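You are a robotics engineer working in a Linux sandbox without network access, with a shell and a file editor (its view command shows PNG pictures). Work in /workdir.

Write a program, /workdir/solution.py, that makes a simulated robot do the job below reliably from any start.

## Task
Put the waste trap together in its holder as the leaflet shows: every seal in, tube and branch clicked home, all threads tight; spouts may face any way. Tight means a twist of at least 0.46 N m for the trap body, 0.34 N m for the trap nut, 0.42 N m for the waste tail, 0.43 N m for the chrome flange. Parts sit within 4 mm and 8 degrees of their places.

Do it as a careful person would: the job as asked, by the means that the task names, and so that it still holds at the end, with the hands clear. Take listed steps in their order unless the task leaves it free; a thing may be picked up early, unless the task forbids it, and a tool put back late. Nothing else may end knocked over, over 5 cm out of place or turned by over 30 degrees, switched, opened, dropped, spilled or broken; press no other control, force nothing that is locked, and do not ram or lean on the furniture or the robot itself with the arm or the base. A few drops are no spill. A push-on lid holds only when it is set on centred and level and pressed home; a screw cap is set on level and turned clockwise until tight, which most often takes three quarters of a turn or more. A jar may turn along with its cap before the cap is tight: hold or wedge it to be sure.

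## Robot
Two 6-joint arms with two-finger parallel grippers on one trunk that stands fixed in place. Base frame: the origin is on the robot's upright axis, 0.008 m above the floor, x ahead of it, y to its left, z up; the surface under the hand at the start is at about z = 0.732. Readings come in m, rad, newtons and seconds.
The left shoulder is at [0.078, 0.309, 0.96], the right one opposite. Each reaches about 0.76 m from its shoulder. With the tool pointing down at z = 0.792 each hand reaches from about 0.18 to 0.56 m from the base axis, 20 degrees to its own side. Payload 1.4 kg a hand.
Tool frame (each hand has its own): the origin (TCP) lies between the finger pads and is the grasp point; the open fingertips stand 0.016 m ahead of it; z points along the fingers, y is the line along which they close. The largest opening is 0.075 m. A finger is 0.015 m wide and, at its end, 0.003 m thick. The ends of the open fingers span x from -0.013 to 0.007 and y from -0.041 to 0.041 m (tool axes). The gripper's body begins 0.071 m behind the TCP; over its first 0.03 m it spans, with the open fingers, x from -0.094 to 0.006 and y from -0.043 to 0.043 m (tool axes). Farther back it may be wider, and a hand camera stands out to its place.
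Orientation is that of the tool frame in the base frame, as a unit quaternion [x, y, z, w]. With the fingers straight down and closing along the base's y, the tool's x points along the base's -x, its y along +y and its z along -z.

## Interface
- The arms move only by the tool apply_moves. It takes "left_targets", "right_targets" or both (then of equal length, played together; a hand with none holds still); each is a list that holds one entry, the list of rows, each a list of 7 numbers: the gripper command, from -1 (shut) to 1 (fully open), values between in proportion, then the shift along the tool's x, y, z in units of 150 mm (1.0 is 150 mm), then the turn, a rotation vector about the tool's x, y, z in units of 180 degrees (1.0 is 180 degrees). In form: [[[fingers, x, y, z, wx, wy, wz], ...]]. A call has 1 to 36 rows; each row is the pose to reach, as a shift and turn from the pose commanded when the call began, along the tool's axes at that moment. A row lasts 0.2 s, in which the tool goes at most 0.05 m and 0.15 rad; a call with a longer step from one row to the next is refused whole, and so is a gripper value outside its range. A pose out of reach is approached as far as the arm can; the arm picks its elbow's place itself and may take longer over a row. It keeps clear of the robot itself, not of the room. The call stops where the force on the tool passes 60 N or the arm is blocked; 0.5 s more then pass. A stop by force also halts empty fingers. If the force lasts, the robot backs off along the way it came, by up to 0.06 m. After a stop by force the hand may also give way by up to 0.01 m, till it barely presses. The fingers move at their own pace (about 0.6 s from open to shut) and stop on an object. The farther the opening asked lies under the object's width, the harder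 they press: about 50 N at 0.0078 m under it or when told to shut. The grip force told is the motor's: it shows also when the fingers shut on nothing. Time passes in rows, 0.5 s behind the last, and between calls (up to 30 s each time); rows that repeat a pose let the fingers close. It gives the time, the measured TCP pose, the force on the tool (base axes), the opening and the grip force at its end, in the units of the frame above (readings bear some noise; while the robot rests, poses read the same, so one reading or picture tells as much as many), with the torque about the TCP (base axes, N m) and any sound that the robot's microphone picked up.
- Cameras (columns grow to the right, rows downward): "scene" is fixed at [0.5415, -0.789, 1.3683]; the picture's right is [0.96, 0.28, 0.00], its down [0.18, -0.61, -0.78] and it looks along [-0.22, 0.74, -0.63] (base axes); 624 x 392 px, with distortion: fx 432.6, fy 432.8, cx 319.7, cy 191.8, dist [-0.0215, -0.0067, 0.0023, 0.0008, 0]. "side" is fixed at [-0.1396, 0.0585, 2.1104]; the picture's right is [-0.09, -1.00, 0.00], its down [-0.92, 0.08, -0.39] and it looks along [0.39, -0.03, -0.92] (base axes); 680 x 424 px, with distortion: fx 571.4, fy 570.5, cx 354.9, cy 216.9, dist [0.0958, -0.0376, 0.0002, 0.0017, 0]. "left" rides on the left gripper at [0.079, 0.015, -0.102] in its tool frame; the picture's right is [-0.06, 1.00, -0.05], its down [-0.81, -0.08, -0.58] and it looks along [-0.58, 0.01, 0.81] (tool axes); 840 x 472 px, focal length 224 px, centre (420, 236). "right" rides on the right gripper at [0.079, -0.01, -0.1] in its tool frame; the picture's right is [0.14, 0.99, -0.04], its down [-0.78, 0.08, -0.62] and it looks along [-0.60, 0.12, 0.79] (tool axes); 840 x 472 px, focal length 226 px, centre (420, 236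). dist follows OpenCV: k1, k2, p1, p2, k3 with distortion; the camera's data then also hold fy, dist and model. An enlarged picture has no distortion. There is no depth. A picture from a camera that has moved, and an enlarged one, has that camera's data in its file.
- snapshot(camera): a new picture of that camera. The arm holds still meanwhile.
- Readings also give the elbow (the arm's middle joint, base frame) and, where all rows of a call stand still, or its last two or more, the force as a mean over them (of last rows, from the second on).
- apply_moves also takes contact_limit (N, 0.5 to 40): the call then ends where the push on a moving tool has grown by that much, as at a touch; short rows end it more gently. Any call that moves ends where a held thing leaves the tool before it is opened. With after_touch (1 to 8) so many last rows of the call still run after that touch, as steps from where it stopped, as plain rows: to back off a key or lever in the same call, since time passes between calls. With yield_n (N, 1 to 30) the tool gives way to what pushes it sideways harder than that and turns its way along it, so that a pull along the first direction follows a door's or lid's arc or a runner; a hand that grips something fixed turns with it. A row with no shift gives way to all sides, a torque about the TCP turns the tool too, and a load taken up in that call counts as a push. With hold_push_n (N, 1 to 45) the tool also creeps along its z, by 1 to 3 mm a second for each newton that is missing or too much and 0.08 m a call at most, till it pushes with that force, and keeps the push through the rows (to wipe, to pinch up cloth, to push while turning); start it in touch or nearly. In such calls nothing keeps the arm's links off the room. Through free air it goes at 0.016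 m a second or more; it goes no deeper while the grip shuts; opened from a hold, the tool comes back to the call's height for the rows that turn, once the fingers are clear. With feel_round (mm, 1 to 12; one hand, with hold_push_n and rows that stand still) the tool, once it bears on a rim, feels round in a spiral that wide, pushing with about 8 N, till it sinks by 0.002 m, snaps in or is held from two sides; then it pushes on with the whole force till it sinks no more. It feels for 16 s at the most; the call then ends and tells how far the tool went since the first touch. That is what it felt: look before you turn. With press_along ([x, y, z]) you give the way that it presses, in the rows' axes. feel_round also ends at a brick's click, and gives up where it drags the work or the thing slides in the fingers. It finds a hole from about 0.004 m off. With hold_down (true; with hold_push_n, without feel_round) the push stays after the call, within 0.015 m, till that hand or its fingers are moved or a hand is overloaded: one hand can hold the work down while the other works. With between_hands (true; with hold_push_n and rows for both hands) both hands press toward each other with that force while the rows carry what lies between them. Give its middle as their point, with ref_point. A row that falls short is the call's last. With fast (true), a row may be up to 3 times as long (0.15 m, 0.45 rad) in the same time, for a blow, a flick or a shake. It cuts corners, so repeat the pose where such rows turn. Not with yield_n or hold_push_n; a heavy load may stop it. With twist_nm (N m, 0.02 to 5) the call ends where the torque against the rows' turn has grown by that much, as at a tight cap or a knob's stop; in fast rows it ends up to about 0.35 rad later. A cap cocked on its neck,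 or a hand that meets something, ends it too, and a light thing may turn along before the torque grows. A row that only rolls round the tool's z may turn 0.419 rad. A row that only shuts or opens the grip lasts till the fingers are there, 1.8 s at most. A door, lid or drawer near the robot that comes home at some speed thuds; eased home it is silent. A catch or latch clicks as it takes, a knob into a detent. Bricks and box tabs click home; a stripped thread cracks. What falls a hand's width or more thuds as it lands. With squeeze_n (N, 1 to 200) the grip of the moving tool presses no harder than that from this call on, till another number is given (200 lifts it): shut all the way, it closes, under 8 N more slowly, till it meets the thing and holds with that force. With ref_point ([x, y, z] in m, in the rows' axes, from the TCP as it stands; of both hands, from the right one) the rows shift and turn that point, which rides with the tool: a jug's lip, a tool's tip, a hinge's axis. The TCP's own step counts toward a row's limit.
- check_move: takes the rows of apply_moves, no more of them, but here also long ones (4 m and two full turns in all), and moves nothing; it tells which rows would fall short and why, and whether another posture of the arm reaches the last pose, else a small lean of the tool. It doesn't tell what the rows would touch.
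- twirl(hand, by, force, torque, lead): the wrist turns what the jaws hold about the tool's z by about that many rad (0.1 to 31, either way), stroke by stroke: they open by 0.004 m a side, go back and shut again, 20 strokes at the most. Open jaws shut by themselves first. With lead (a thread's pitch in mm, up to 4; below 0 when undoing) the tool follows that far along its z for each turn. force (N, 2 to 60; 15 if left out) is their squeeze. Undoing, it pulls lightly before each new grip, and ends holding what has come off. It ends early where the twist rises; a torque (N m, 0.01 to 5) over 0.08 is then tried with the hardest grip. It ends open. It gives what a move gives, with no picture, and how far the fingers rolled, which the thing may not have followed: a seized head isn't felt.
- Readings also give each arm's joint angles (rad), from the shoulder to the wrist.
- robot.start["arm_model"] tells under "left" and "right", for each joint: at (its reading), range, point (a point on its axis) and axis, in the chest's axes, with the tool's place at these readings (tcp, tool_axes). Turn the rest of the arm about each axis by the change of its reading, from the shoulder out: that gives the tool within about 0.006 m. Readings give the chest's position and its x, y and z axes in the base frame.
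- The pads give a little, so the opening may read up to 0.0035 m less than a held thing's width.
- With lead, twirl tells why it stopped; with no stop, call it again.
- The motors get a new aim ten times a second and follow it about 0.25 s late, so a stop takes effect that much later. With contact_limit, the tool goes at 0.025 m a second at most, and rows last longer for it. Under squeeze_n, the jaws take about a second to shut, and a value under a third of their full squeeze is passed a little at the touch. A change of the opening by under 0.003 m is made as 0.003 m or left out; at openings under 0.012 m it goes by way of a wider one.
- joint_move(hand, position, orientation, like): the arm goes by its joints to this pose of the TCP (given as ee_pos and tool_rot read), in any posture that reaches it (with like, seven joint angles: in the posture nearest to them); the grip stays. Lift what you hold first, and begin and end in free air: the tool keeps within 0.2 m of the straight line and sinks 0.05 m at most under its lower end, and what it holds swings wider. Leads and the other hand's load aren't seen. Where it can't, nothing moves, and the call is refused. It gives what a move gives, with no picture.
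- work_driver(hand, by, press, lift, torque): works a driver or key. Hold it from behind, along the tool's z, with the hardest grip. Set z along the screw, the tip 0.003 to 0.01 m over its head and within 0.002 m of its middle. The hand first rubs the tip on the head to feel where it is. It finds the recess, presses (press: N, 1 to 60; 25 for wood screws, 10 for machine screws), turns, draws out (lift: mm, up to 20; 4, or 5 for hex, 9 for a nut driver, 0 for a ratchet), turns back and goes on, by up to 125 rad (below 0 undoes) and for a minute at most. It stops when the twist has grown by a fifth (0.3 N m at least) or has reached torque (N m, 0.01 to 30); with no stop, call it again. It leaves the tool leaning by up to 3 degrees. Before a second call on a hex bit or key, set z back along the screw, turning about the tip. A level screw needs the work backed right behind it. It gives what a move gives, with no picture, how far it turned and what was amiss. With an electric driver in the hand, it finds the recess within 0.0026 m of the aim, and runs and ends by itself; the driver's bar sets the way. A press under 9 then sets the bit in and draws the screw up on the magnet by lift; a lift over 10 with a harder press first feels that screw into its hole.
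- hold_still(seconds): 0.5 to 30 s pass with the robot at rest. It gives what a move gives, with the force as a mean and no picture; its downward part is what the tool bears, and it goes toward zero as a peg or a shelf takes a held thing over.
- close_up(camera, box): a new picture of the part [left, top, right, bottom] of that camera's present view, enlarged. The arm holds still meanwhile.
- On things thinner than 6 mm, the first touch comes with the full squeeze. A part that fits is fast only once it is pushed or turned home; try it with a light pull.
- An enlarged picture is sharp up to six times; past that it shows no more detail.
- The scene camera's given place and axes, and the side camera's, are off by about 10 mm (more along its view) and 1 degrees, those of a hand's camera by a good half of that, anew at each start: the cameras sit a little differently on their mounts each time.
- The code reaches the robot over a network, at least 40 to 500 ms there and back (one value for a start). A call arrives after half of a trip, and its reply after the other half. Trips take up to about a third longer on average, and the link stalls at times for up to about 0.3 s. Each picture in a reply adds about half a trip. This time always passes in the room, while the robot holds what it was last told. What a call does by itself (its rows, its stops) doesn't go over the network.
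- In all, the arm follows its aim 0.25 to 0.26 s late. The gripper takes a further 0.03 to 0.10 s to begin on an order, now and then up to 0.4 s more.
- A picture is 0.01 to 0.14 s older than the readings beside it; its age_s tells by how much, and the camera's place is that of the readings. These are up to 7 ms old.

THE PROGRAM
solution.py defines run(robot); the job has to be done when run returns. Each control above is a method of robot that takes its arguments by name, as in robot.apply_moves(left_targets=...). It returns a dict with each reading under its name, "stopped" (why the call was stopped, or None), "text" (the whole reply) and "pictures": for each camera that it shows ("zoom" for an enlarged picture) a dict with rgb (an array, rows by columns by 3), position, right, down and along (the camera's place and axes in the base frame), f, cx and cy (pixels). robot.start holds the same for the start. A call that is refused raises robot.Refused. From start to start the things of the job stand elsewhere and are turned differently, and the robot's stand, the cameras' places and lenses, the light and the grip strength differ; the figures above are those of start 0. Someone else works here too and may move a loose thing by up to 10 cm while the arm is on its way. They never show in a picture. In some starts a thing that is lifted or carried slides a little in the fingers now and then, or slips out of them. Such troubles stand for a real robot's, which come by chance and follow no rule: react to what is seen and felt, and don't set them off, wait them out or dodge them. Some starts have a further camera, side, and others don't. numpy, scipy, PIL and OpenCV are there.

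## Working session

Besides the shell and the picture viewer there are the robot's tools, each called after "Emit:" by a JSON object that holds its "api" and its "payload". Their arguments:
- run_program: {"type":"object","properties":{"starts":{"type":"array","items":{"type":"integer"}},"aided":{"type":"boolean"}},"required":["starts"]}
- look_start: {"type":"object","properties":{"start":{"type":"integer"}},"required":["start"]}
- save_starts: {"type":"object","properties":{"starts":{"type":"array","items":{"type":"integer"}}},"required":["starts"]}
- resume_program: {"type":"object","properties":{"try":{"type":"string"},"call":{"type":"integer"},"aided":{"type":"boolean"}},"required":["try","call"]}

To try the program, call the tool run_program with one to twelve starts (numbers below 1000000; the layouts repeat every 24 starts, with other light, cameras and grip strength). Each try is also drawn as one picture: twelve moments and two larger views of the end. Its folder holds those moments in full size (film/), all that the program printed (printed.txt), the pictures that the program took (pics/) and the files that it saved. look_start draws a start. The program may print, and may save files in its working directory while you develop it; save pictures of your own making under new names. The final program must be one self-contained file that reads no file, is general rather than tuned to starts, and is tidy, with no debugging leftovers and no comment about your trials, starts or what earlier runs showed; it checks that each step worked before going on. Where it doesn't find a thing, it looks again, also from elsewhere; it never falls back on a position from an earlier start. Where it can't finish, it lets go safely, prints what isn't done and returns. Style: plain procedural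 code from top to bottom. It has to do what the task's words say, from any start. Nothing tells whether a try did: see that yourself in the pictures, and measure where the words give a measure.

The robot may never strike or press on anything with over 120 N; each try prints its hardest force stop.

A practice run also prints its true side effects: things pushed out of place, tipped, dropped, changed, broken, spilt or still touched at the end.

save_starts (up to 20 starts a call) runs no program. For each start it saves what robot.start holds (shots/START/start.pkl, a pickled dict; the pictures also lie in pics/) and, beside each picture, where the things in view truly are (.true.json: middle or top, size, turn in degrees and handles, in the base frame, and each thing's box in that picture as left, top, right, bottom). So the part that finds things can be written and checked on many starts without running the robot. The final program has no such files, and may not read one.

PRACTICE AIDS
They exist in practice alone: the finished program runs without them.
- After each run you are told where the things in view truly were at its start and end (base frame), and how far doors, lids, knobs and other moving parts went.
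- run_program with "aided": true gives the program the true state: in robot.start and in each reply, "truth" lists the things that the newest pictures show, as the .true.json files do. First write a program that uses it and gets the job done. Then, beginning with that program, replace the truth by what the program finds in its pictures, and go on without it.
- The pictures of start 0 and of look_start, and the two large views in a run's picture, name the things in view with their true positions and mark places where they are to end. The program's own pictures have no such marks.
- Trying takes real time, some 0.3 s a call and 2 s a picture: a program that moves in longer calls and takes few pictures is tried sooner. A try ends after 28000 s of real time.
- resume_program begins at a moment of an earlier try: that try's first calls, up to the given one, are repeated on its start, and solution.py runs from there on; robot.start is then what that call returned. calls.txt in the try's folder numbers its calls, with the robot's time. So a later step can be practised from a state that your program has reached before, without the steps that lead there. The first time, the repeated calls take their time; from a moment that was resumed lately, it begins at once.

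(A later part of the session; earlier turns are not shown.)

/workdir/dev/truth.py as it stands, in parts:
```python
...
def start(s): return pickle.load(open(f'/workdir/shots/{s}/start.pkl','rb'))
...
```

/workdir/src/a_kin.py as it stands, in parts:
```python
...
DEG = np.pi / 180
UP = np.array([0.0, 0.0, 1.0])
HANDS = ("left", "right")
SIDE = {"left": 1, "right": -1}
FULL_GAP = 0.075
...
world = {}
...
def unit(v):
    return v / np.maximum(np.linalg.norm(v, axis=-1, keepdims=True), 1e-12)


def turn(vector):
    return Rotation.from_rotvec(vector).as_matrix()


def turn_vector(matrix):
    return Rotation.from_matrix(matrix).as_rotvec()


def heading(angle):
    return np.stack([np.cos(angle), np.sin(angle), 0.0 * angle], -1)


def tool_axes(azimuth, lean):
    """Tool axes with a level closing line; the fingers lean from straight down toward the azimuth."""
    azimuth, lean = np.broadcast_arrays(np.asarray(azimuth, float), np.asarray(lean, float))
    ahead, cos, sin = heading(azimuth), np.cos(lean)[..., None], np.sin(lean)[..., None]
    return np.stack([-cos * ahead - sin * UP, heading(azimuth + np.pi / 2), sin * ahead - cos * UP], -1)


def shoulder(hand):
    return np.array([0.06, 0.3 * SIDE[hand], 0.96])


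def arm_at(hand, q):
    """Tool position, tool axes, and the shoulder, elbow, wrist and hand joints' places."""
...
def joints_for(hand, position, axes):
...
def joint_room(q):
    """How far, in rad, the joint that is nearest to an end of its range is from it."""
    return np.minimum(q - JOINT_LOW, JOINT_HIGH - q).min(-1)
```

```bash
cd /workdir && cat > dev/r3.py <<'E'
exec(open('/workdir/src/a_kin.py').read())
import pickle
np.set_printoptions(precision=2,suppress=True,linewidth=200)
for run in('006_start0','006_start2'):
  data=[d for d in pickle.load(open(f'../runs/{run}/data.pkl','rb')) if d['h']!='view']
  for h in HANDS:
    Q=[];C=[]
    for d in data:
        if d['h']!=h: continue
        p=np.array(d['r'][h+'_ee_pos']);R=Rotation.from_quat(d['r'][h+'_tool_rot']).as_matrix()
        Q.append(joints_for(h,p,R)); C.append(joints_for(h,*d['cmd']))
    Q=np.array(Q)/DEG;C=np.array(C)/DEG
    dq=np.diff(C,axis=0); e=(Q-C)[1:]
    print(run,h)
    for j in range(6):
        m=np.abs(dq[:,j])>2
        A=np.c_[np.ones(m.sum()),np.sign(dq[m,j])]; x=np.linalg.lstsq(A,e[m,j],rcond=None)[0]
        print('  j',j,x,'res %.2f'%np.std(e[m,j]-A@x), np.round(e[m,j]*np.sign(dq[m,j]),1)[:14])
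E
cd dev && python3 r3.py
```

```text
006_start0 left
  j 0 [ 0.01 -0.06] res 0.20 [ 0.  -0.2  0.4 -0.1 -0.1 -0.3 -0.2 -0.2 -0.  -0.1 -0.1 -0.3  0.4  0.3]
  j 1 [-0.06 -0.72] res 0.18 [-0.9 -0.5 -1.  -0.6 -0.5 -0.7 -0.5 -0.7 -0.7 -0.7 -0.6 -0.8 -0.6 -1.3]
  j 2 [ 0.13 -0.6 ] res 0.26 [-0.5 -0.5 -1.  -0.5 -0.2 -0.5 -0.3 -0.5 -0.2 -0.4 -0.6 -0.5 -0.7 -1.1]
  j 3 [-0.15 -0.37] res 0.24 [-0.2 -0.  -0.8 -0.3 -0.7 -0.3  0.3 -0.3 -0.2  0.  -0.5 -0.5 -0.3 -0.5]
  j 4 [-0.02 -0.38] res 0.19 [-0.1  0.  -0.7 -0.1 -0.4 -0.6 -0.5 -0.2 -0.3 -0.6 -0.2 -0.4 -0.5 -0.6]
  j 5 [ 0.01 -0.34] res 0.10 [-0.3 -0.3 -0.3 -0.4 -0.4 -0.4 -0.4 -0.3 -0.3 -0.4 -0.3 -0.1 -0.4 -0.5]
006_start0 right
  j 0 [ 0.02 -0.  ] res 0.16 [ 0.2 -0.2 -0.  -0.1 -0.  -0.1  0.3 -0.1  0.  -0.1 -0.2  0.   0.2  0.3]
  j 1 [-0.27 -1.03] res 1.22 [-0.2 -0.8 -6.5 -0.8 -0.5 -0.9 -0.9 -0.7 -0.9 -0.4 -0.9 -0.8 -0.8 -0.7]
  j 2 [ 0.61 -1.15] res 2.40 [  0.5  -0.3 -12.1  -0.3  -0.5  -0.8  -0.8  -0.7  -0.5  -0.4  -0.9  -0.6  -0.8  -0.3]
  j 3 [-0.36 -0.53] res 1.40 [ 0.4 -0.2 -6.9 -0.3 -0.4 -0.1  0.3 -0.3 -0.2 -0.2 -0.6 -0.4 -0.5  0.2]
  j 4 [ 0.04 -0.31] res 0.17 [-0.1 -0.3 -0.3 -0.1 -0.7 -0.4 -0.  -0.1 -0.5 -0.4 -0.5 -0.3 -0.3 -0.5]
  j 5 [-0.03 -0.41] res 0.13 [-0.3 -0.3 -0.3 -0.6 -0.4 -0.5 -0.5 -0.6 -0.3 -0.4 -0.5 -0.3 -0.4 -0.4]
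006_start2 left
  j 0 [-0.02 -0.09] res 0.21 [ 0.1  0.   0.5 -0.  -0.3 -0.3 -0.1 -0.3 -0.1 -0.1 -0.1 -0.3  0.4  0. ]
  j 1 [ 0.02 -0.7 ] res 0.15 [-0.7 -0.5 -0.8 -0.5 -0.6 -0.9 -0.9 -0.8 -1.  -0.7 -0.5 -0.5 -0.7 -0.8]
  j 2 [ 0.05 -0.52] res 0.20 [-0.4 -0.5 -0.4 -0.6 -0.4 -0.9 -0.8 -0.3 -0.6 -0.4 -0.5 -0.5 -0.2 -0.5]
  j 3 [-0.11 -0.34] res 0.23 [-0.2 -0.1 -0.4 -0.3 -0.4 -0.8 -0.4 -0.3 -0.6 -0.1 -0.3 -0.5  0.1 -0.2]
  j 4 [-0.01 -0.47] res 0.19 [-0.3 -0.2 -0.4 -0.3 -0.4 -0.7 -0.4 -0.5 -0.7 -0.7 -0.1 -0.6 -0.7 -0.7]
  j 5 [-0.02 -0.4 ] res 0.09 [-0.4 -0.5 -0.5 -0.5 -0.4 -0.5 -0.2 -0.6 -0.4 -0.4 -0.5 -0.3 -0.4 -0.5]
006_start2 right
  j 0 [ 0.04 -0.05] res 0.28 [ 0.6 -0.3  0.  -0.2  0.  -0.3  0.5 -0.2 -0.1 -0.3 -0.3 -0.2  0.1  0.4]
  j 1 [-0.4  -0.94] res 1.19 [-1.2 -0.7 -6.4 -0.8 -0.8 -0.6 -0.9 -0.6 -0.4 -0.1 -0.8 -0.6 -0.4 -0.6]
  j 2 [ 0.75 -1.16] res 2.23 [ -1.6  -0.6 -11.5   0.1  -0.8  -0.4  -1.1  -0.5  -0.8  -0.6  -0.8  -0.4  -0.   -0.2]
  j 3 [-0.42 -0.6 ] res 1.27 [-1.1 -0.2 -6.4 -0.2 -0.6 -0.4 -0.  -0.2 -0.5 -0.3 -0.4 -0.4 -0.1  0. ]
  j 4 [ 0.06 -0.32] res 0.13 [-0.1 -0.3 -0.2 -0.1 -0.4 -0.4 -0.2 -0.4 -0.1 -0.4 -0.4 -0.3 -0.6 -0.4]
  j 5 [ 0.05 -0.33] res 0.10 [-0.4 -0.3 -0.4 -0.3 -0.3 -0.3 -0.4 -0.4 -0.2 -0.3 -0.5 -0.5 -0.3 -0.6]
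```

```bash
cd /workdir && cat > src/b_arm.py <<'E'


# ---------------------------------------------------------------- readings and motion

JOINT_LAG = np.array([0.2, 0.68, 0.55, 0.35, 0.4, 0.37]) * DEG  # how far friction holds a joint back


def call(control, **arguments):
    reply = getattr(world["robot"], control)(**arguments)
    if "time_s" in reply:
        world["reply"] = reply
    return reply


def reading(hand, name):
    return np.array(world["reply"][f"{hand}_{name}"], float)


def read_pose(hand):
    return reading(hand, "ee_pos"), Rotation.from_quat(reading(hand, "tool_rot")).as_matrix()


def read_joints(hand):
    return joints_for(hand, *read_pose(hand))


def joint_errors(hand, q, fit):
    """What the true joint angles have beyond the motors' readings: zero offsets and sag."""
    _, axes, (root, elbow, wrist, knuckle) = arm_at(hand, q)
    out, weight = heading(q[0]), knuckle + 0.06 * axes[:, 2]
    levers = np.array([0.0, (0.6 * elbow + 0.6 * wrist + weight - 2.2 * root) @ out,
                       (0.5 * wrist + weight - 1.5 * elbow) @ out, (weight - wrist) @ out, 0.0, 0.0])
    return DEG * (fit[:6] + levers * np.array([0.0, *fit[12:15], 0.0, 0.0]))


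def true_joints(hand):
    q = read_joints(hand)
    return q + joint_errors(hand, q, world[hand]["fit"])


def true_pose(hand):
    return arm_at(hand, true_joints(hand))[:2]


def motor_joints(hand, q):
    fit = world[hand]["fit"]
    return q - joint_errors(hand, q - joint_errors(hand, q, fit), fit)


def command(hand, waypoints, gap=None, speed=1.0, rest=0, **options):
    """Lead the commanded joints through the waypoints; the reply of the last call is returned."""
    state = world[hand]
    state["gap"] = state["gap"] if gap is None else gap
    line = [state["aim"]]
    for q in waypoints:
        positions, axes, _ = arm_at(hand, np.linspace(line[-1], q, 9))
        shift = np.linalg.norm(np.diff(positions, axis=0), axis=1).max()
        swing = np.linalg.norm(turn_vector(axes[1:] @ axes[:-1].transpose(0, 2, 1)), axis=1).max()
        steps = max(1, int(np.ceil(8 * max(shift / 0.045, swing / 0.14) / speed)))
        line += list(np.linspace(line[-1], q, steps + 1)[1:])
    line = line[1:] + [line[-1]] * rest
    for first in range(0, len(line), 36):
        chunk = np.array(line[first:first + 36])
        origin, frame, _ = arm_at(hand, state["aim"])
        positions, axes, _ = arm_at(hand, chunk)
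        rows = np.c_[np.full(len(chunk), 2 * state["gap"] / FULL_GAP - 1), (positions - origin) @ frame / 0.15,
                     turn_vector(frame.T @ axes) / np.pi]
        reply = call("apply_moves", **{f"{hand}_targets": [rows.tolist()]}, **options)
        state["aim"] = chunk[-1]
        if reply["stopped"]:
            state["aim"] = read_joints(hand)
            break
    return reply


def go(hand, waypoints, **options):
    """Move through true joint angles, leading each joint by what its friction holds back."""
    path, last = [], read_joints(hand)
    for q in waypoints:
        q = motor_joints(hand, q)
        path.append(q + JOINT_LAG * np.clip((q - last) / (0.3 * DEG), -1, 1))
        last = q
    return command(hand, path, **options)


def settle(hand, q, within=0.6 * MM, tries=4):
    """Correct the command until the readings show the true joint angles q."""
    wanted = motor_joints(hand, q)
    position, axes, _ = arm_at(hand, wanted)
    for _ in range(tries):
        now, now_axes = read_pose(hand)
        if np.linalg.norm(now - position) + 0.05 * np.linalg.norm(turn_vector(axes @ now_axes.T)) < within + 0.2 * MM:
            break
        missing, lead = wanted - read_joints(hand), world[hand]["aim"] - read_joints(hand)
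        slack = np.clip(JOINT_LAG - lead * np.sign(missing), 0, None) * np.sign(missing)
        if command(hand, [world[hand]["aim"] + missing + 0.7 * slack * (np.abs(missing) > 0.08 * DEG)])["stopped"]:
            break


def wake(robot):
    world.clear()
    world.update(robot=robot, reply=robot.start)
    for hand in HANDS:
        model, picture = robot.start["arm_model"][hand], robot.start["pictures"][hand]
        axes = Rotation.from_matrix(np.transpose(model["tool_axes"])).as_matrix()
        position = np.add(model["tcp"], robot.start["chest position"])
        world[hand] = dict(aim=read_joints(hand), gap=FULL_GAP, fit=np.zeros(15), lens=picture,
                           mount=(axes.T @ (picture["position"] - position), axes.T @ told_axes(picture)))


# ---------------------------------------------------------------- cameras

def told_axes(picture):
    return Rotation.from_matrix(np.transpose([picture["right"], picture["down"], picture["along"]])).as_matrix()


def camera_on(hand, q, fit):
    """Place and axes of a hand's camera at true joint angles."""
    position, axes, _ = arm_at(hand, q)
    place, frame = world[hand]["mount"]
    return position + axes @ (place + fit[6:9] * MM), axes @ turn(fit[9:12] * DEG) @ frame


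def locate_camera(view, fit=None):
    hand, q = view["hand"], view["motors"]
    fit = world[hand]["fit"] if fit is None else fit
    view["q"] = q + joint_errors(hand, q, fit)
    view["place"], view["axes"] = camera_on(hand, view["q"], fit)
    return view


def project(view, points):
    """Array coordinates (column, row) of points in a view."""
    seen = (points - view["place"]) @ view["axes"]
    return view["f"] * seen[..., :2] / np.maximum(seen[..., 2:], 1e-6) + view["centre"]


def rays(view, pixels):
    flat = (np.asarray(pixels, float) - view["centre"]) / view["f"]
    return unit(np.concatenate([flat, np.ones_like(flat[..., :1])], -1)) @ view["axes"].T


def look(hand, around=None):
    """A picture of the hand's camera, enlarged on the points given."""
    if around is None:
        picture = call("snapshot", camera=hand)["pictures"][hand]
    else:
        lens = world[hand]["lens"]
        size = np.array(lens["rgb"].shape[1::-1])
        wide = locate_camera(dict(hand=hand, motors=read_joints(hand), f=lens["f"], centre=size / 2))
        pixels = np.clip(project(wide, np.reshape(around, (-1, 3))), 0, size)
        half = size / 2 * np.clip((np.ptp(pixels, axis=0) / size).max(), 1 / 6, 0.95)
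        middle = np.clip((pixels.min(0) + pixels.max(0)) / 2, half, size - half)
        box = [int(round(v)) for v in (*(middle - half), *(middle + half))]
        picture = call("close_up", camera=hand, box=box)["pictures"]["zoom"]
    place, frame = world[hand]["mount"]
    axes = told_axes(picture) @ frame.T
    return locate_camera(dict(hand=hand, rgb=picture["rgb"], f=picture["f"], gap=float(reading(hand, "finger_gap")),
                              centre=np.array([picture["cx"], picture["cy"]]) - 0.5,
                              motors=joints_for(hand, picture["position"] - axes @ place, axes)))
E
cat > src/c_cal.py <<'E'


# ---------------------------------------------------------------- self-calibration

# Poses from which the left hand looks over the board: x, y, z, azimuth, lean. The right hand mirrors them.
SURVEY_POSES = [(0.33, 0.33, 0.96, 5, 0), (0.40, 0.36, 0.93, 80, -25), (0.47, 0.20, 0.93, 45, 25),
                (0.38, 0.10, 0.91, 55, -15), (0.27, 0.12, 0.90, -15, 0), (0.41, 0.03, 0.91, -30, 10),
                (0.52, 0.15, 0.97, -25, 30), (0.43, 0.20, 0.91, -110, -20), (0.50, 0.36, 0.93, -60, 20)]
PARK = np.array([0.9, -0.1, 1.75, 1.3, 0.0, 0.0])
FIT_SPREAD = np.array([2.0] * 6 + [4.0] * 3 + [0.7] * 3 + [1.5] * 3)


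def park_joints(hand):
    return PARK * [SIDE[hand], 1, 1, 1, 1, 1]


def survey_joints(hand, pose):
    x, y, z, azimuth, lean = pose
    return joints_for(hand, np.array([x, y * SIDE[hand], z]), tool_axes(azimuth * SIDE[hand] * DEG, lean * DEG))


def features(view):
    gray = cv2.cvtColor(view["rgb"], cv2.COLOR_RGB2GRAY)
    position, axes, _ = arm_at(view["hand"], view["q"])
    outline = np.array([[0.007, 0.05, 0.025], [0.01, 0.075, -0.06], [0.01, 0.075, -0.16]])
    outline = project(view, position + np.r_[outline, outline[::-1] * [1, -1, 1]] @ axes.T)
    mask = cv2.fillPoly(np.full(gray.shape, 255, np.uint8), [np.int32(outline)], 0)
    points, codes = cv2.SIFT_create(2000, contrastThreshold=0.015, enable_precise_upscale=True).detectAndCompute(gray, mask)
    flat = (np.array([point.pt for point in points]) - view["centre"]) / view["f"]
    return np.c_[flat, np.ones(len(flat))], np.sqrt(codes / codes.sum(1, keepdims=True))


def shared_features(views):
    """Pairs of sight lines, in their cameras' axes, that two views have of one spot."""
    found, pairs = [features(view) for view in views], []
    for i, (lines_i, codes_i) in enumerate(found):
        for j, (lines_j, codes_j) in enumerate(found[:i]):
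            distance = 2 - 2 * codes_i @ codes_j.T
            best, (first, second) = distance.argmin(1), np.partition(distance, 1, axis=1)[:, :2].T
            good = (first < 0.62 * second) & (distance.argmin(0)[best] == np.arange(len(best)))
            a, b = lines_i[good], lines_j[best[good]]
            near = np.abs(miss_angles(views[i], views[j], unit(a), unit(b))) < 9 * DEG
            if near.sum() < 20:
                continue
            _, agree = cv2.findEssentialMat(a[near, :2], b[near, :2], np.eye(3), cv2.RANSAC, 0.999, 1.2 / views[i]["f"])
            if agree is not None and agree.sum() >= 15:
                chosen = np.flatnonzero(near)[agree.ravel() > 0]
                chosen = chosen[::1 + len(chosen) // 80]
                pairs.append((i, j, unit(a[chosen]), unit(b[chosen])))
    return pairs


def miss_angles(one, other, a, b):
    """By what angle sight lines of two views miss each other."""
    base, a, b = unit(other["place"] - one["place"]), a @ one["axes"].T, b @ other["axes"].T
    normal_a, normal_b = np.cross(base, a), np.cross(base, b)
    return (normal_a * b).sum(1) / np.sqrt((normal_a ** 2).sum(1) + (normal_b ** 2).sum(1) + 1e-3)


def robust_fit(residuals, start, spread, scales, step=1e-3):
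    """Gauss-Newton with a prior about the start and a Cauchy loss whose scale shrinks."""
    values = np.array(start, float)
    for scale in scales:
        now = residuals(values)
        slopes = np.transpose([(residuals(values + step * e) - now) / step for e in np.eye(len(values))])
        weighted = slopes / (1 + (now / scale) ** 2)[:, None]
        values = values - np.linalg.solve(weighted.T @ slopes + np.diag(spread ** -2.0),
                                          weighted.T @ now + (values - start) / spread ** 2)
    return values


def calibrate(views):
    """Fit both arms' joint errors and camera mounts so that the sight lines of all views meet."""
    pairs = shared_features(views)

    def residuals(values):
        for view in views:
            locate_camera(view, values.reshape(2, -1)[HANDS.index(view["hand"])])
        return np.concatenate([miss_angles(views[i], views[j], a, b) for i, j, a, b in pairs]) / (0.25 * DEG)

    values = robust_fit(residuals, np.zeros(30), np.tile(FIT_SPREAD, 2), [10, 5, 3, 2, 1, 0.7, 0.5, 0.5])
    for hand, fit in zip(HANDS, values.reshape(2, -1)):
        world[hand]["fit"] = fit
    return np.median(np.abs(residuals(values)))


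def survey():
    views = []
    for hand in HANDS:
        go(hand, [park_joints(hand)])
    for hand in HANDS:
        for pose in SURVEY_POSES:
            go(hand, [survey_joints(hand, pose)], rest=2)
            views.append(look(hand))
        go(hand, [park_joints(hand)])
    return views
E
cat > dev/r4.py <<'E'
for f in 'a_kin b_arm c_cal'.split(): exec(open(f'/workdir/src/{f}.py').read())
np.set_printoptions(precision=2,suppress=True,linewidth=200)
last=park_joints('left'); print(arm_at('left',last)[0])
for p in SURVEY_POSES+[None]:
    q=survey_joints('left',p) if p else park_joints('left'); P=arm_at('left',np.linspace(last,q,20))[0]; last=q
    print(p,q/DEG,'room %.2f'%joint_room(q),'minz %.3f maxx %.2f'%(P[:,2].min(),P[:,0].max()))
E
cd dev && python3 r4.py
```

```text
[0.21 0.49 1.02]
(0.33, 0.33, 0.96, 5, 0) [ 6.15  9.65 98.63 71.72  0.    1.15] room 0.28 minz 0.960 maxx 0.33
(0.4, 0.36, 0.93, 80, -25) [ 25.14  34.03  80.03  80.96 -20.22 -52.17] room 0.12 minz 0.930 maxx 0.40
(0.47, 0.2, 0.93, 45, 25) [-17.37  27.1   81.96  58.74  21.99 -59.99] room 0.51 minz 0.913 maxx 0.47
(0.38, 0.1, 0.91, 55, -15) [-19.39  29.68  86.95  67.48 -14.43 -73.87] room 0.36 minz 0.907 maxx 0.47
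(0.27, 0.12, 0.9, -15, 0) [-37.16  12.43 109.21  58.36   0.   -22.16] room 0.52 minz 0.900 maxx 0.38
(0.41, 0.03, 0.91, -30, 10) [-37.41  40.51  64.69  64.88   1.28  -7.3 ] room 0.40 minz 0.900 maxx 0.41
(0.52, 0.15, 0.97, -25, 30) [-17.35  29.6   71.72  48.91  -3.82   6.64] room 0.68 minz 0.910 maxx 0.52
(0.43, 0.2, 0.91, -110, -20) [-29.76  29.12  89.68  64.73  19.7   79.63] room 0.41 minz 0.910 maxx 0.52
(0.5, 0.36, 0.93, -60, 20) [  9.65  36.47  66.71  69.6  -18.7   68.46] room 0.32 minz 0.908 maxx 0.50
None [ 51.57  -5.73 100.27  74.48   0.     0.  ] room 0.24 minz 0.930 maxx 0.50
```

```bash
cd /workdir && python3 - <<'E'
s=open('src/c_cal.py').read()
s=s.replace("(0.52, 0.15, 0.97, -25, 30), (0.43,","(0.52, 0.15, 0.97, -25, 30), (0.50, 0.10, 0.90, 10, 50), (0.43,")
open('src/c_cal.py','w').write(s)
E
cat > dev/dbg.py <<'E'


import pickle, time
np.set_printoptions(precision=4, suppress=True, linewidth=170)
def truth_of(reply): return {t['name']: t for t in reply['truth']}
def rep(hand, tag=''):
    r = world['reply']; q = read_joints(hand)
    print(tag, 't', r['time_s'], 'p', true_pose(hand)[0], 'aim-q', np.round((world[hand]['aim'] - q) / DEG, 2), 'F', r[hand + '_ft_force'], 'T', r[hand + '_ft_torque'], 'gap', r[hand + '_finger_gap'], r[hand + '_gripper_force'], r['stopped'] or '')
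def slim(): return {k: v for k, v in world.items() if k not in ('robot',)}
E
cat > dev/e3.py <<'E'
def run(robot):
    wake(robot); T = truth_of(robot.start)
    views = survey(); t = time.process_time()
    print('miss', calibrate(views), time.process_time() - t)
    for h in HANDS: print(h, np.round(world[h]['fit'], 2))
    board = T['trap cup']['foot_top_z'][0]; close = []
    names = [n for n in T if n not in ('green work board', 'leaflet', 'numbered head', 'scrap tray', 'tamper guard')]
    for hand in HANDS:
        for n in sorted(names, key=lambda n: T[n]['centre'][1]):
            c = np.array(T[n]['centre'])
            if (c[1] > 0) != (hand == 'left'): continue
            d = c - shoulder(hand); az = np.arctan2(d[1], d[0])
            for lean, back, dz in ((40, .06, .095), (5, -.02, .1), (25, .03, .095)):
                a = az + (0.7 * (lean == 25))
                q = joints_for(hand, np.array([*(c - back * heading(a))[:2], board + dz]), tool_axes(a, lean * DEG))
                if joint_room(q) < .05 or camera_on(hand, q, world[hand]['fit'])[0][0] < .17: continue
                go(hand, [q], rest=2)
                v = look(hand, c + np.array([[x, y, z] for x in (-.035, .035) for y in (-.035, .035) for z in (-.03, .03)]))
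                v['name'] = n; close.append(v)
        q = joints_for(hand, np.array([.4, .2 * SIDE[hand], .95]), tool_axes(0, 0)); go(hand, [q], rest=2)
        for gap in (.075, .04, .0):
            command(hand, [], gap=gap, rest=5); p, R = true_pose(hand)
            v = look(hand, p + np.array([[0, .055, .025], [0, -.055, -.02]]) @ R.T); v['name'] = 'fingers'; close.append(v)
        go(hand, [park_joints(hand)], gap=FULL_GAP)
    pickle.dump(dict(views=views, close=close, truth=T, world=slim()), open('data.pkl', 'wb'))
    b = T['green work board']; hand = 'right'
    along = heading(b['yaw'] * DEG); spots = [np.array(b['centre']) + along * u + np.cross(UP, along) * v for u in np.arange(-.3, .3, .02) for v in np.arange(-.14, .14, .02)]
    def clear(s): return min(np.linalg.norm((s - k * heading(np.arctan2(s[1] + .3, s[0] - .06)) - T[n]['centre'])[:2]) for n in names for k in (0, .06, .12))
    s = max([s for s in spots if .42 < np.linalg.norm((s - shoulder(hand))[:2]) < .6], key=clear); print('spot', s, clear(s), board)
    R = tool_axes(np.arctan2(s[1] + .3, s[0] - .06), 35 * DEG); at = lambda dz: joints_for(hand, np.array([s[0], s[1], board + dz]), R)
    go(hand, [at(.12), at(.04)], gap=0); rep(hand); settle(hand, at(.04)); rep(hand)
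    for dz in np.arange(.035, -.03, -.005):
        go(hand, [at(dz)]); rep(hand, '%.3f' % dz)
    go(hand, [at(.04)]); rep(hand)
    r = go(hand, [at(-.02)], contact_limit=5, speed=.2); rep(hand); print(r['text'][:300])
    command(hand, [], rest=2); rep(hand)
    r = command(hand, [], rest=15, hold_push_n=20, press_along=list(-read_pose(hand)[1][2])); rep(hand); print(r['text'][:300])
    command(hand, [], rest=2); rep(hand)
    go(hand, [at(.05)]); rep(hand)
E
cat src/a_kin.py src/b_arm.py src/c_cal.py dev/dbg.py dev/e3.py > solution.py
```

```text
(no output)
```

Emit:
{"api": "run_program", "payload": {"starts": [16,0], "aided": true}}

```text
start 16: the program ran to its end; ended at 208 s after 154 calls; force stops 0; side effects: none; picture: runs/007_start16/film.png
truly, at the start (base frame, m): black cup seal middle [0.325, 0.179, 0.76], turned 108.0 degrees; red pipe seal middle [0.42, 0.284, 0.761], turned -112.0 degrees; yellow slip ring middle [0.333, -0.175, 0.76], turned -72.0 degrees; blue washer middle [0.327, 0.282, 0.76], turned 95.0 degrees; overflow collar middle [0.548, -0.031, 0.76], turned -170.0 degrees; orange sink seal middle [0.427, -0.262, 0.761], turned 68.0 degrees; basin stopper middle [0.335, 0.116, 0.764], turned -57.0 degrees; trap body middle [0.439, -0.121, 0.783], turned -24.0 degrees; dip tube middle [0.354, 0.023, 0.766], turned -167.0 degrees; trap nut middle [0.316, -0.042, 0.762], turned 92.0 degrees; hose branch middle [0.398, 0.408, 0.778], turned -47.0 degrees; waste tail middle [0.326, 0.409, 0.771], turned 94.0 degrees; chrome flange middle [0.263, -0.273, 0.764], turned -171.0 degrees; trap cup middle [0.458, 0.058, 0.776], turned -89.0 degrees; green work board middle [0.416, 0.057, 0.753], turned -89.0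 degrees; leaflet middle [0.71, 0.053, 0.872], turned -88.0 degrees
truly, at the end (base frame, m): black cup seal middle [0.325, 0.179, 0.76], turned 108.0 degrees; red pipe seal middle [0.421, 0.284, 0.761], turned -112.0 degrees; yellow slip ring middle [0.333, -0.174, 0.76], turned -72.0 degrees; blue washer middle [0.327, 0.283, 0.76], turned 95.0 degrees; overflow collar middle [0.548, -0.031, 0.76], turned -170.0 degrees; orange sink seal middle [0.427, -0.261, 0.761], turned 68.0 degrees; basin stopper middle [0.335, 0.116, 0.764], turned -57.0 degrees; trap body middle [0.439, -0.121, 0.783], turned -24.0 degrees; dip tube middle [0.352, 0.023, 0.766], turned -163.0 degrees; trap nut middle [0.317, -0.042, 0.762], turned 92.0 degrees; hose branch middle [0.398, 0.408, 0.778], turned -47.0 degrees; waste tail middle [0.327, 0.41, 0.771], turned 94.0 degrees; chrome flange middle [0.263, -0.273, 0.764], turned -171.0 degrees; green work board middle [0.416, 0.058, 0.753], turned -89.0 degrees; trap cup middle [0.459, 0.058, 0.776], turned -89.0 degrees; numbered head middle [0.526, 0.641, 0.848], turned -89.0 degrees
] aim-q [-0.1   2.52  0.9  -2.77  0.22 -0.13] F [-3.7, -5.8, 11.3] T [-0.06, 0.05, 0.01] gap 0.0 39.0 
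0.000 t 193.9 p [0.2751 0.0743 0.7653] aim-q [-0.14  3.44  0.68 -3.19  0.25 -0.11] F [-5.6, -9.5, 18.9] T [-0.07, 0.06, -0.01] gap 0.0 38.9 
-0.005 t 194.7 p [0.2748 0.0741 0.7651] aim-q [-0.17  4.35  0.43 -4.06  0.27 -0.07] F [-6.1, -8.9, 19.4] T [-0.1, 0.1, 0.01] gap 0.0 38.8 
-0.010 t 195.4 p [0.2747 0.0742 0.7648] aim-q [-0.18  5.18  0.45 -5.11  0.23 -0.11] F [-7.2, -11.7, 22.6] T [-0.09, 0.12, -0.02] gap 0.0 39.1 
-0.015 t 196.2 p [0.2747 0.0744 0.7644] aim-q [-0.22  6.04  0.6  -5.8   0.23 -0.14] F [-7.7, -14.4, 25.7] T [-0.12, 0.08, -0.02] gap 0.0 38.7 
-0.020 t 197.0 p [0.2746 0.0745 0.7641] aim-q [-0.27  6.92  0.43 -6.66  0.35 -0.18] F [-8.7, -15.6, 30.6] T [-0.17, 0.08, 0.0] gap 0.0 39.4 
-0.025 t 197.8 p [0.2741 0.0734 0.7612] aim-q [-0.23  7.44  0.34 -7.51  0.28 -0.24] F [-10.5, -16.9, 32.7] T [-0.18, 0.13, -0.04] gap 0.0 39.1 
 t 198.8 p [0.2738 0.0707 0.7861] aim-q [ 0.02 -0.91 -0.93  0.11 -0.05 -0.19] F [0.2, 0.4, -0.9] T [0.01, 0.03, -0.03] gap 0.0 38.8 
 t 201.4 p [0.2764 0.0774 0.7667] aim-q [0. 0. 0. 0. 0. 0.] F [-0.2, -0.1, 1.6] T [0.0, -0.04, -0.02] gap 0.0 39.0 stopped in row 6 (right hand): the force on the tool changed by as much as was asked; the commanded pose now lies on the row's line, as far along as the tool got
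time_s: 201.4
left_ee_pos: [0.2212, 0.4922, 1.0222]
left_tool_rot: [-0.438, 0.891, 0.042, 0.11]
left_ft_force: [-0.1, -0.1, 0.3]
left_ft_torque: [0.01, -0.02, -0.01]
left_finger_gap: 0.0751
left_gripper_force: 0.1
left_joint angles: [-0.888, -0.115, 0.0, 1.752, 1.271, 1.555, 0.028]
left_elbow: [0.05
 t 202.4 p [0.2765 0.0773 0.7666] aim-q [-0.    0.01 -0.1   0.17  0.03  0.11] F [-0.9, -0.5, 1.8] T [0.02, 0.02, 0.01] gap 0.0 39.3 
 t 206.0 p [0.2764 0.0772 0.7649] aim-q [-0.01 -0.25 -0.2   0.55  0.06  0.01] F [-6.4, -10.0, 20.3] T [-0.1, 0.09, 0.0] gap 0.0 38.3 
time_s: 206.0
left_ee_pos: [0.2212, 0.4922, 1.0222]
left_tool_rot: [-0.438, 0.891, 0.042, 0.11]
left_ft_force: [-0.3, 0.5, 0.3]
left_mean force: [-0.03, 0.01, 0.08]
left_ft_torque: [-0.03, 0.0, 0.0]
left_finger_gap: 0.0751
left_gripper_force: 0.2
left_joint angles: [-0.888, -0.115, 0.0, 1.752, 1.271
 t 207.0 p [0.2764 0.0772 0.765 ] aim-q [-0.01 -0.24 -0.2   0.53  0.06  0.01] F [-6.5, -9.1, 18.4] T [-0.12, 0.03, 0.02] gap 0.0 38.9 
 t 207.8 p [0.275  0.0729 0.7674] aim-q [-0.01 -5.92 -1.43  5.52  0.   -0.08] F [-0.3, 0.4, -0.7] T [0.04, 0.0, 0.01] gap 0.0 38.6

start 0: the program ran to its end; ended at 222 s after 158 calls; force stops 0; side effects: none; picture: runs/007_start0/film.png
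truly, at the start (base frame, m): black cup seal middle [0.354, 0.116, 0.753], turned -95.0 degrees; red pipe seal middle [0.469, 0.196, 0.753], turned -106.0 degrees; yellow slip ring middle [0.292, -0.231, 0.753], turned -83.0 degrees; blue washer middle [0.368, -0.338, 0.753], turned 91.0 degrees; overflow collar middle [0.471, -0.38, 0.753], turned -71.0 degrees; orange sink seal middle [0.379, 0.215, 0.754], turned -108.0 degrees; basin stopper middle [0.462, 0.126, 0.757], turned 157.0 degrees; trap body middle [0.453, -0.124, 0.775], turned -47.0 degrees; dip tube middle [0.563, 0.231, 0.759], turned -1.0 degrees; trap nut middle [0.309, -0.168, 0.755], turned -14.0 degrees; hose branch middle [0.526, 0.086, 0.771], turned -9.0 degrees; waste tail middle [0.463, 0.345, 0.764], turned -130.0 degrees; chrome flange middle [0.352, -0.079, 0.757], turned 10.0 degrees; trap cup middle [0.459, -0.029, 0.769], turned -101.0 degrees; green work board middle [0.417, -0.021, 0.745], turned -101.0 degrees; numbered head middle [0.643, 0.528, 0.841], turned -101.0 degrees
truly, at the end (base frame, m): black cup seal middle [0.354, 0.116, 0.753], turned -95.0 degrees; red pipe seal middle [0.469, 0.196, 0.753], turned -106.0 degrees; yellow slip ring middle [0.292, -0.231, 0.753], turned -83.0 degrees; blue washer middle [0.368, -0.338, 0.753], turned 91.0 degrees; overflow collar middle [0.471, -0.38, 0.753], turned -71.0 degrees; orange sink seal middle [0.379, 0.215, 0.754], turned -108.0 degrees; basin stopper middle [0.462, 0.126, 0.757], turned 157.0 degrees; trap body middle [0.453, -0.124, 0.775], turned -47.0 degrees; dip tube middle [0.562, 0.23, 0.759], turned -129.0 degrees; trap nut middle [0.309, -0.168, 0.755], turned -14.0 degrees; hose branch middle [0.526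, 0.086, 0.771], turned -9.0 degrees; waste tail middle [0.463, 0.345, 0.764], turned -130.0 degrees; chrome flange middle [0.352, -0.079, 0.757], turned 10.0 degrees; trap cup middle [0.459, -0.029, 0.769], turned -101.0 degrees; green work board middle [0.418, -0.021, 0.745], turned -101.0 degrees; leaflet middle [0.711, -0.079, 0.865], turned -100.0 degrees
8 -0.17] F [-4.6, 0.0, 7.3] T [0.0, 0.05, -0.01] gap 0.0 36.0 
0.000 t 207.2 p [ 0.5209 -0.2237  0.7541] aim-q [-0.18  2.41  0.43 -1.92  0.21 -0.14] F [-5.1, -1.2, 8.3] T [0.01, 0.02, 0.03] gap 0.0 36.2 
-0.005 t 208.1 p [ 0.521  -0.2238  0.7538] aim-q [-0.09  3.18  0.36 -2.71  0.02 -0.19] F [-7.8, -2.2, 10.6] T [0.04, 0.04, 0.02] gap 0.0 36.2 
-0.010 t 208.9 p [ 0.521  -0.2238  0.7536] aim-q [-0.08  3.98  0.38 -3.5   0.   -0.17] F [-10.0, -1.3, 15.5] T [-0.03, 0.08, -0.03] gap 0.0 36.2 
-0.015 t 209.8 p [ 0.521  -0.2239  0.7533] aim-q [-0.06  4.78  0.29 -4.26 -0.   -0.16] F [-12.0, -2.2, 19.1] T [-0.04, 0.09, 0.01] gap 0.0 36.0 
-0.020 t 210.6 p [ 0.521  -0.2238  0.7527] aim-q [-0.07  5.57  0.   -4.76  0.   -0.16] F [-14.0, -2.5, 23.6] T [-0.02, 0.1, -0.01] gap 0.0 36.3 
-0.025 t 211.5 p [ 0.5212 -0.2238  0.7525] aim-q [-0.08  6.38 -0.38 -5.54  0.03 -0.17] F [-17.4, -4.1, 26.7] T [0.01, 0.15, -0.01] gap 0.0 36.3 
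 t 212.5 p [ 0.5166 -0.2241  0.7761] aim-q [-0.17 -1.64 -0.18 -0.41  0.13 -0.17] F [0.6, -0.4, -1.4] T [0.01, 0.03, -0.05] gap 0.0 36.2 
 t 215.3 p [ 0.5243 -0.223   0.755 ] aim-q [0. 0. 0. 0. 0. 0.] F [-0.8, 0.0, 0.8] T [-0.02, -0.03, 0.01] gap 0.0 36.3 stopped in row 7 (right hand): the force on the tool changed by as much as was asked; the commanded pose now lies on the row's line, as far along as the tool got
time_s: 215.3
left_ee_pos: [0.2054, 0.4898, 1.0201]
left_tool_rot: [-0.423, 0.902, 0.039, 0.077]
left_ft_force: [0.6, 0.4, -0.1]
left_ft_torque: [0.0, 0.0, -0.02]
left_finger_gap: 0.0751
left_gripper_force: 0.1
left_joint angles: [-0.911, -0.105, 0.0, 1.749, 1.325, 1.571, -0.031]
left_elbow: [0.055,
 t 216.4 p [ 0.5235 -0.2233  0.7552] aim-q [-0.02  0.05  0.19 -0.61  0.13 -0.11] F [-0.7, 0.0, 0.1] T [0.02, -0.01, -0.01] gap 0.0 36.0 
 t 220.1 p [ 0.5235 -0.2228  0.7531] aim-q [-0.08 -0.3   0.18 -0.26  0.13 -0.06] F [-13.0, -2.0, 21.1] T [-0.04, 0.17, -0.03] gap 0.0 36.8 
time_s: 220.1
left_ee_pos: [0.2055, 0.4898, 1.0201]
left_tool_rot: [-0.423, 0.902, 0.039, 0.077]
left_ft_force: [-0.1, -0.2, -0.1]
left_mean force: [-0.02, -0.26, 0.25]
left_ft_torque: [0.03, 0.0, 0.0]
left_finger_gap: 0.0751
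left_gripper_force: 0.1
left_joint angles: [-0.911, -0.105, 0.0, 1.749, 1.
 t 221.1 p [ 0.5235 -0.2231  0.7531] aim-q [-0.04 -0.29  0.17 -0.25  0.14 -0.13] F [-12.8, -1.7, 20.4] T [-0.04, 0.12, -0.01] gap 0.0 36.1 
 t 222.2 p [ 0.5176 -0.2248  0.7561] aim-q [-0.03 -6.26 -0.79  4.68 -0.06 -0.12] F [-0.6, 0.2, -1.2] T [0.02, -0.02, 0.0] gap 0.0 36.1
```

```bash
cd /workdir; ls runs; cat runs/007_start16/printed.txt | cut -c1-220
```

```text
003_start0
005_start0
006_start0
006_start2
007_start0
007_start16
miss 0.21003091821901826 5.606359482999999
left [ 0.38  0.88 -0.78  1.61  1.5   1.24  0.72 -0.35 -3.96  0.07 -0.6   0.18  0.28  0.92  1.72]
right [  0.59   0.3   -0.55  -0.46   0.08   0.43  11.88   9.23 -12.63  -0.01   0.12  -0.59   0.25   1.78   2.26]
spot [0.2757 0.0746 0.753 ] 0.07237113838244576 0.75
 t 184.2 p [0.2736 0.0742 0.7916] aim-q [-0.12  1.17  0.18 -0.4  -0.18 -0.26] F [-0.7, 0.0, 1.1] T [0.0, 0.0, 0.01] gap 0.0 38.8 
 t 187.4 p [0.2761 0.0751 0.7901] aim-q [-0.05 -0.79  0.36 -0.12 -0.01 -0.06] F [0.2, 0.3, -0.7] T [-0.02, 0.04, -0.01] gap 0.0 38.7 
0.035 t 188.3 p [0.2759 0.0738 0.7848] aim-q [ 0.07  0.76  0.26 -0.06 -0.12  0.11] F [-1.0, -0.4, 0.0] T [0.03, 0.02, 0.01] gap 0.0 39.0 
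0.030 t 189.1 p [0.2746 0.0726 0.7783] aim-q [ 0.01  0.59 -0.21 -0.67  0.23 -0.04] F [-0.3, -0.4, 1.1] T [-0.03, 0.01, -0.03] gap 0.0 38.7 
0.025 t 189.9 p [0.2762 0.076  0.7761] aim-q [-0.04  0.74  0.2  -0.11  0.08 -0.07] F [-0.4, -0.2, 0.8] T [-0.02, 0.01, -0.02] gap 0.0 39.1 
0.020 t 190.7 p [0.2741 0.0743 0.7695] aim-q [-0.24  0.69  0.35 -0.55  0.18 -0.19] F [0.4, -0.4, -0.1] T [0.0, 0.02, 0.0] gap 0.0 39.1 
0.015 t 191.5 p [0.2745 0.0742 0.7662] aim-q [-0.27  0.92  0.35 -1.08  0.26 -0.14] F [-1.3, -2.1, 4.9] T [-0.03, 0.02, 0.0] gap 0.0 39.0 
0.010 t 192.3 p [0.2753 0.0742 0.7658] aim-q [-0.13  1.68  0.8  -1.88  0.13 -0.03] F [-3.1, -5.9, 10.6] T [-0.06, 0.08, -0.02] gap 0.0 39.0 
0.005 t 193.1 p [0.2751 0.0742 0.7655] aim-q [-0.1   2.52  0.9  -2.77  0.22 -0.13] F [-3.7, -5.8, 11.3] T [-0.06, 0.05, 0.01] gap 0.0 39.0 
0.000 t 193.9 p [0.2751 0.0743 0.7653] aim-q [-0.14  3.44  0.68 -3.19  0.25 -0.11] F [-5.6, -9.5, 18.9] T [-0.07, 0.06, -0.01] gap 0.0 38.9 
-0.005 t 194.7 p [0.2748 0.0741 0.7651] aim-q [-0.17  4.35  0.43 -4.06  0.27 -0.07] F [-6.1, -8.9, 19.4] T [-0.1, 0.1, 0.01] gap 0.0 38.8 
-0.010 t 195.4 p [0.2747 0.0742 0.7648] aim-q [-0.18  5.18  0.45 -5.11  0.23 -0.11] F [-7.2, -11.7, 22.6] T [-0.09, 0.12, -0.02] gap 0.0 39.1 
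-0.015 t 196.2 p [0.2747 0.0744 0.7644] aim-q [-0.22  6.04  0.6  -5.8   0.23 -0.14] F [-7.7, -14.4, 25.7] T [-0.12, 0.08, -0.02] gap 0.0 38.7 
-0.020 t 197.0 p [0.2746 0.0745 0.7641] aim-q [-0.27  6.92  0.43 -6.66  0.35 -0.18] F [-8.7, -15.6, 30.6] T [-0.17, 0.08, 0.0] gap 0.0 39.4 
-0.025 t 197.8 p [0.2741 0.0734 0.7612] aim-q [-0.23  7.44  0.34 -7.51  0.28 -0.24] F [-10.5, -16.9, 32.7] T [-0.18, 0.13, -0.04] gap 0.0 39.1 
 t 198.8 p [0.2738 0.0707 0.7861] aim-q [ 0.02 -0.91 -0.93  0.11 -0.05 -0.19] F [0.2, 0.4, -0.9] T [0.01, 0.03, -0.03] gap 0.0 38.8 
 t 201.4 p [0.2764 0.0774 0.7667] aim-q [0. 0. 0. 0. 0. 0.] F [-0.2, -0.1, 1.6] T [0.0, -0.04, -0.02] gap 0.0 39.0 stopped in row 6 (right hand): the force on the tool changed by as much as was asked; the commanded pose 
time_s: 201.4
left_ee_pos: [0.2212, 0.4922, 1.0222]
left_tool_rot: [-0.438, 0.891, 0.042, 0.11]
left_ft_force: [-0.1, -0.1, 0.3]
left_ft_torque: [0.01, -0.02, -0.01]
left_finger_gap: 0.0751
left_gripper_force: 0.1
left_joint angles: [-0.888, -0.115, 0.0, 1.752, 1.271, 1.555, 0.028]
left_elbow: [0.05
 t 202.4 p [0.2765 0.0773 0.7666] aim-q [-0.    0.01 -0.1   0.17  0.03  0.11] F [-0.9, -0.5, 1.8] T [0.02, 0.02, 0.01] gap 0.0 39.3 
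 t 206.0 p [0.2764 0.0772 0.7649] aim-q [-0.01 -0.25 -0.2   0.55  0.06  0.01] F [-6.4, -10.0, 20.3] T [-0.1, 0.09, 0.0] gap 0.0 38.3 
time_s: 206.0
left_ee_pos: [0.2212, 0.4922, 1.0222]
left_tool_rot: [-0.438, 0.891, 0.042, 0.11]
left_ft_force: [-0.3, 0.5, 0.3]
left_mean force: [-0.03, 0.01, 0.08]
left_ft_torque: [-0.03, 0.0, 0.0]
left_finger_gap: 0.0751
left_gripper_force: 0.2
left_joint angles: [-0.888, -0.115, 0.0, 1.752, 1.271
 t 207.0 p [0.2764 0.0772 0.765 ] aim-q [-0.01 -0.24 -0.2   0.53  0.06  0.01] F [-6.5, -9.1, 18.4] T [-0.12, 0.03, 0.02] gap 0.0 38.9 
 t 207.8 p [0.275  0.0729 0.7674] aim-q [-0.01 -5.92 -1.43  5.52  0.   -0.08] F [-0.3, 0.4, -0.7] T [0.04, 0.0, 0.01] gap 0.0 38.6 
```

```bash
cd /workdir/dev && cat > ld.py <<'E'
import glob,pickle,sys,os
for _f in sorted(glob.glob('/workdir/src/[a-y]_*.py')): exec(compile(open(_f).read(),_f,'exec'))
np.set_printoptions(precision=3,suppress=True,linewidth=200)
def load(run,name='data.pkl'):
    d=pickle.load(open(f'/workdir/runs/{run}/{name}','rb')); world.clear(); world.update(d['world']); return d
def mont(out,ims,cols,sc=1,labels=None):
    ims=[cv2.resize(i,None,fx=sc,fy=sc,interpolation=cv2.INTER_AREA) for i in ims]
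    H=max(i.shape[0] for i in ims);W=max(i.shape[1] for i in ims)
    g=np.zeros((-(-len(ims)//cols)*H,cols*W,3),np.uint8)
    for k,i in enumerate(ims):
        y,x=k//cols*H,k%cols*W; g[y:y+i.shape[0],x:x+i.shape[1]]=i
        cv2.putText(g,str(labels[k] if labels else k),(x+3,y+14),0,.45,(255,0,255),1)
    cv2.imwrite(out,g[:,:,::-1])
E
python3 - <<'E'
exec(open('ld.py').read())
d=load('007_start16'); C=d['close']
print([(i,v['name'][:9]) for i,v in enumerate(C)])
sel=[i for i,v in enumerate(C) if v['name'] in('trap cup','trap body','trap nut','hose branch','waste tail','chrome flange','basin stopper','overflow collar')]
mont('a.png',[C[i]['rgb'][:,130:710] for i in sel],5,.62,sel)
E
```

```text
[(0, 'dip tube'), (1, 'dip tube'), (2, 'dip tube'), (3, 'trap cup'), (4, 'trap cup'), (5, 'trap cup'), (6, 'basin sto'), (7, 'basin sto'), (8, 'basin sto'), (9, 'black cup'), (10, 'black cup'), (11, 'blue wash'), (12, 'blue wash'), (13, 'red pipe '), (14, 'red pipe '), (15, 'red pipe '), (16, 'hose bran'), (17, 'hose bran'), (18, 'hose bran'), (19, 'waste tai'), (20, 'waste tai'), (21, 'fingers'), (22, 'fingers'), (23, 'fingers'), (24, 'chrome fl'), (25, 'orange si'), (26, 'orange si'), (27, 'orange si'), (28, 'yellow sl'), (29, 'yellow sl'), (30, 'trap body'), (31, 'trap body'), (32, 'trap body'), (33, 'trap nut'), (34, 'trap nut'), (35, 'trap nut'), (36, 'overflow '), (37, 'overflow '), (38, 'fingers'), (39, 'fingers'), (40, 'fingers')]
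```

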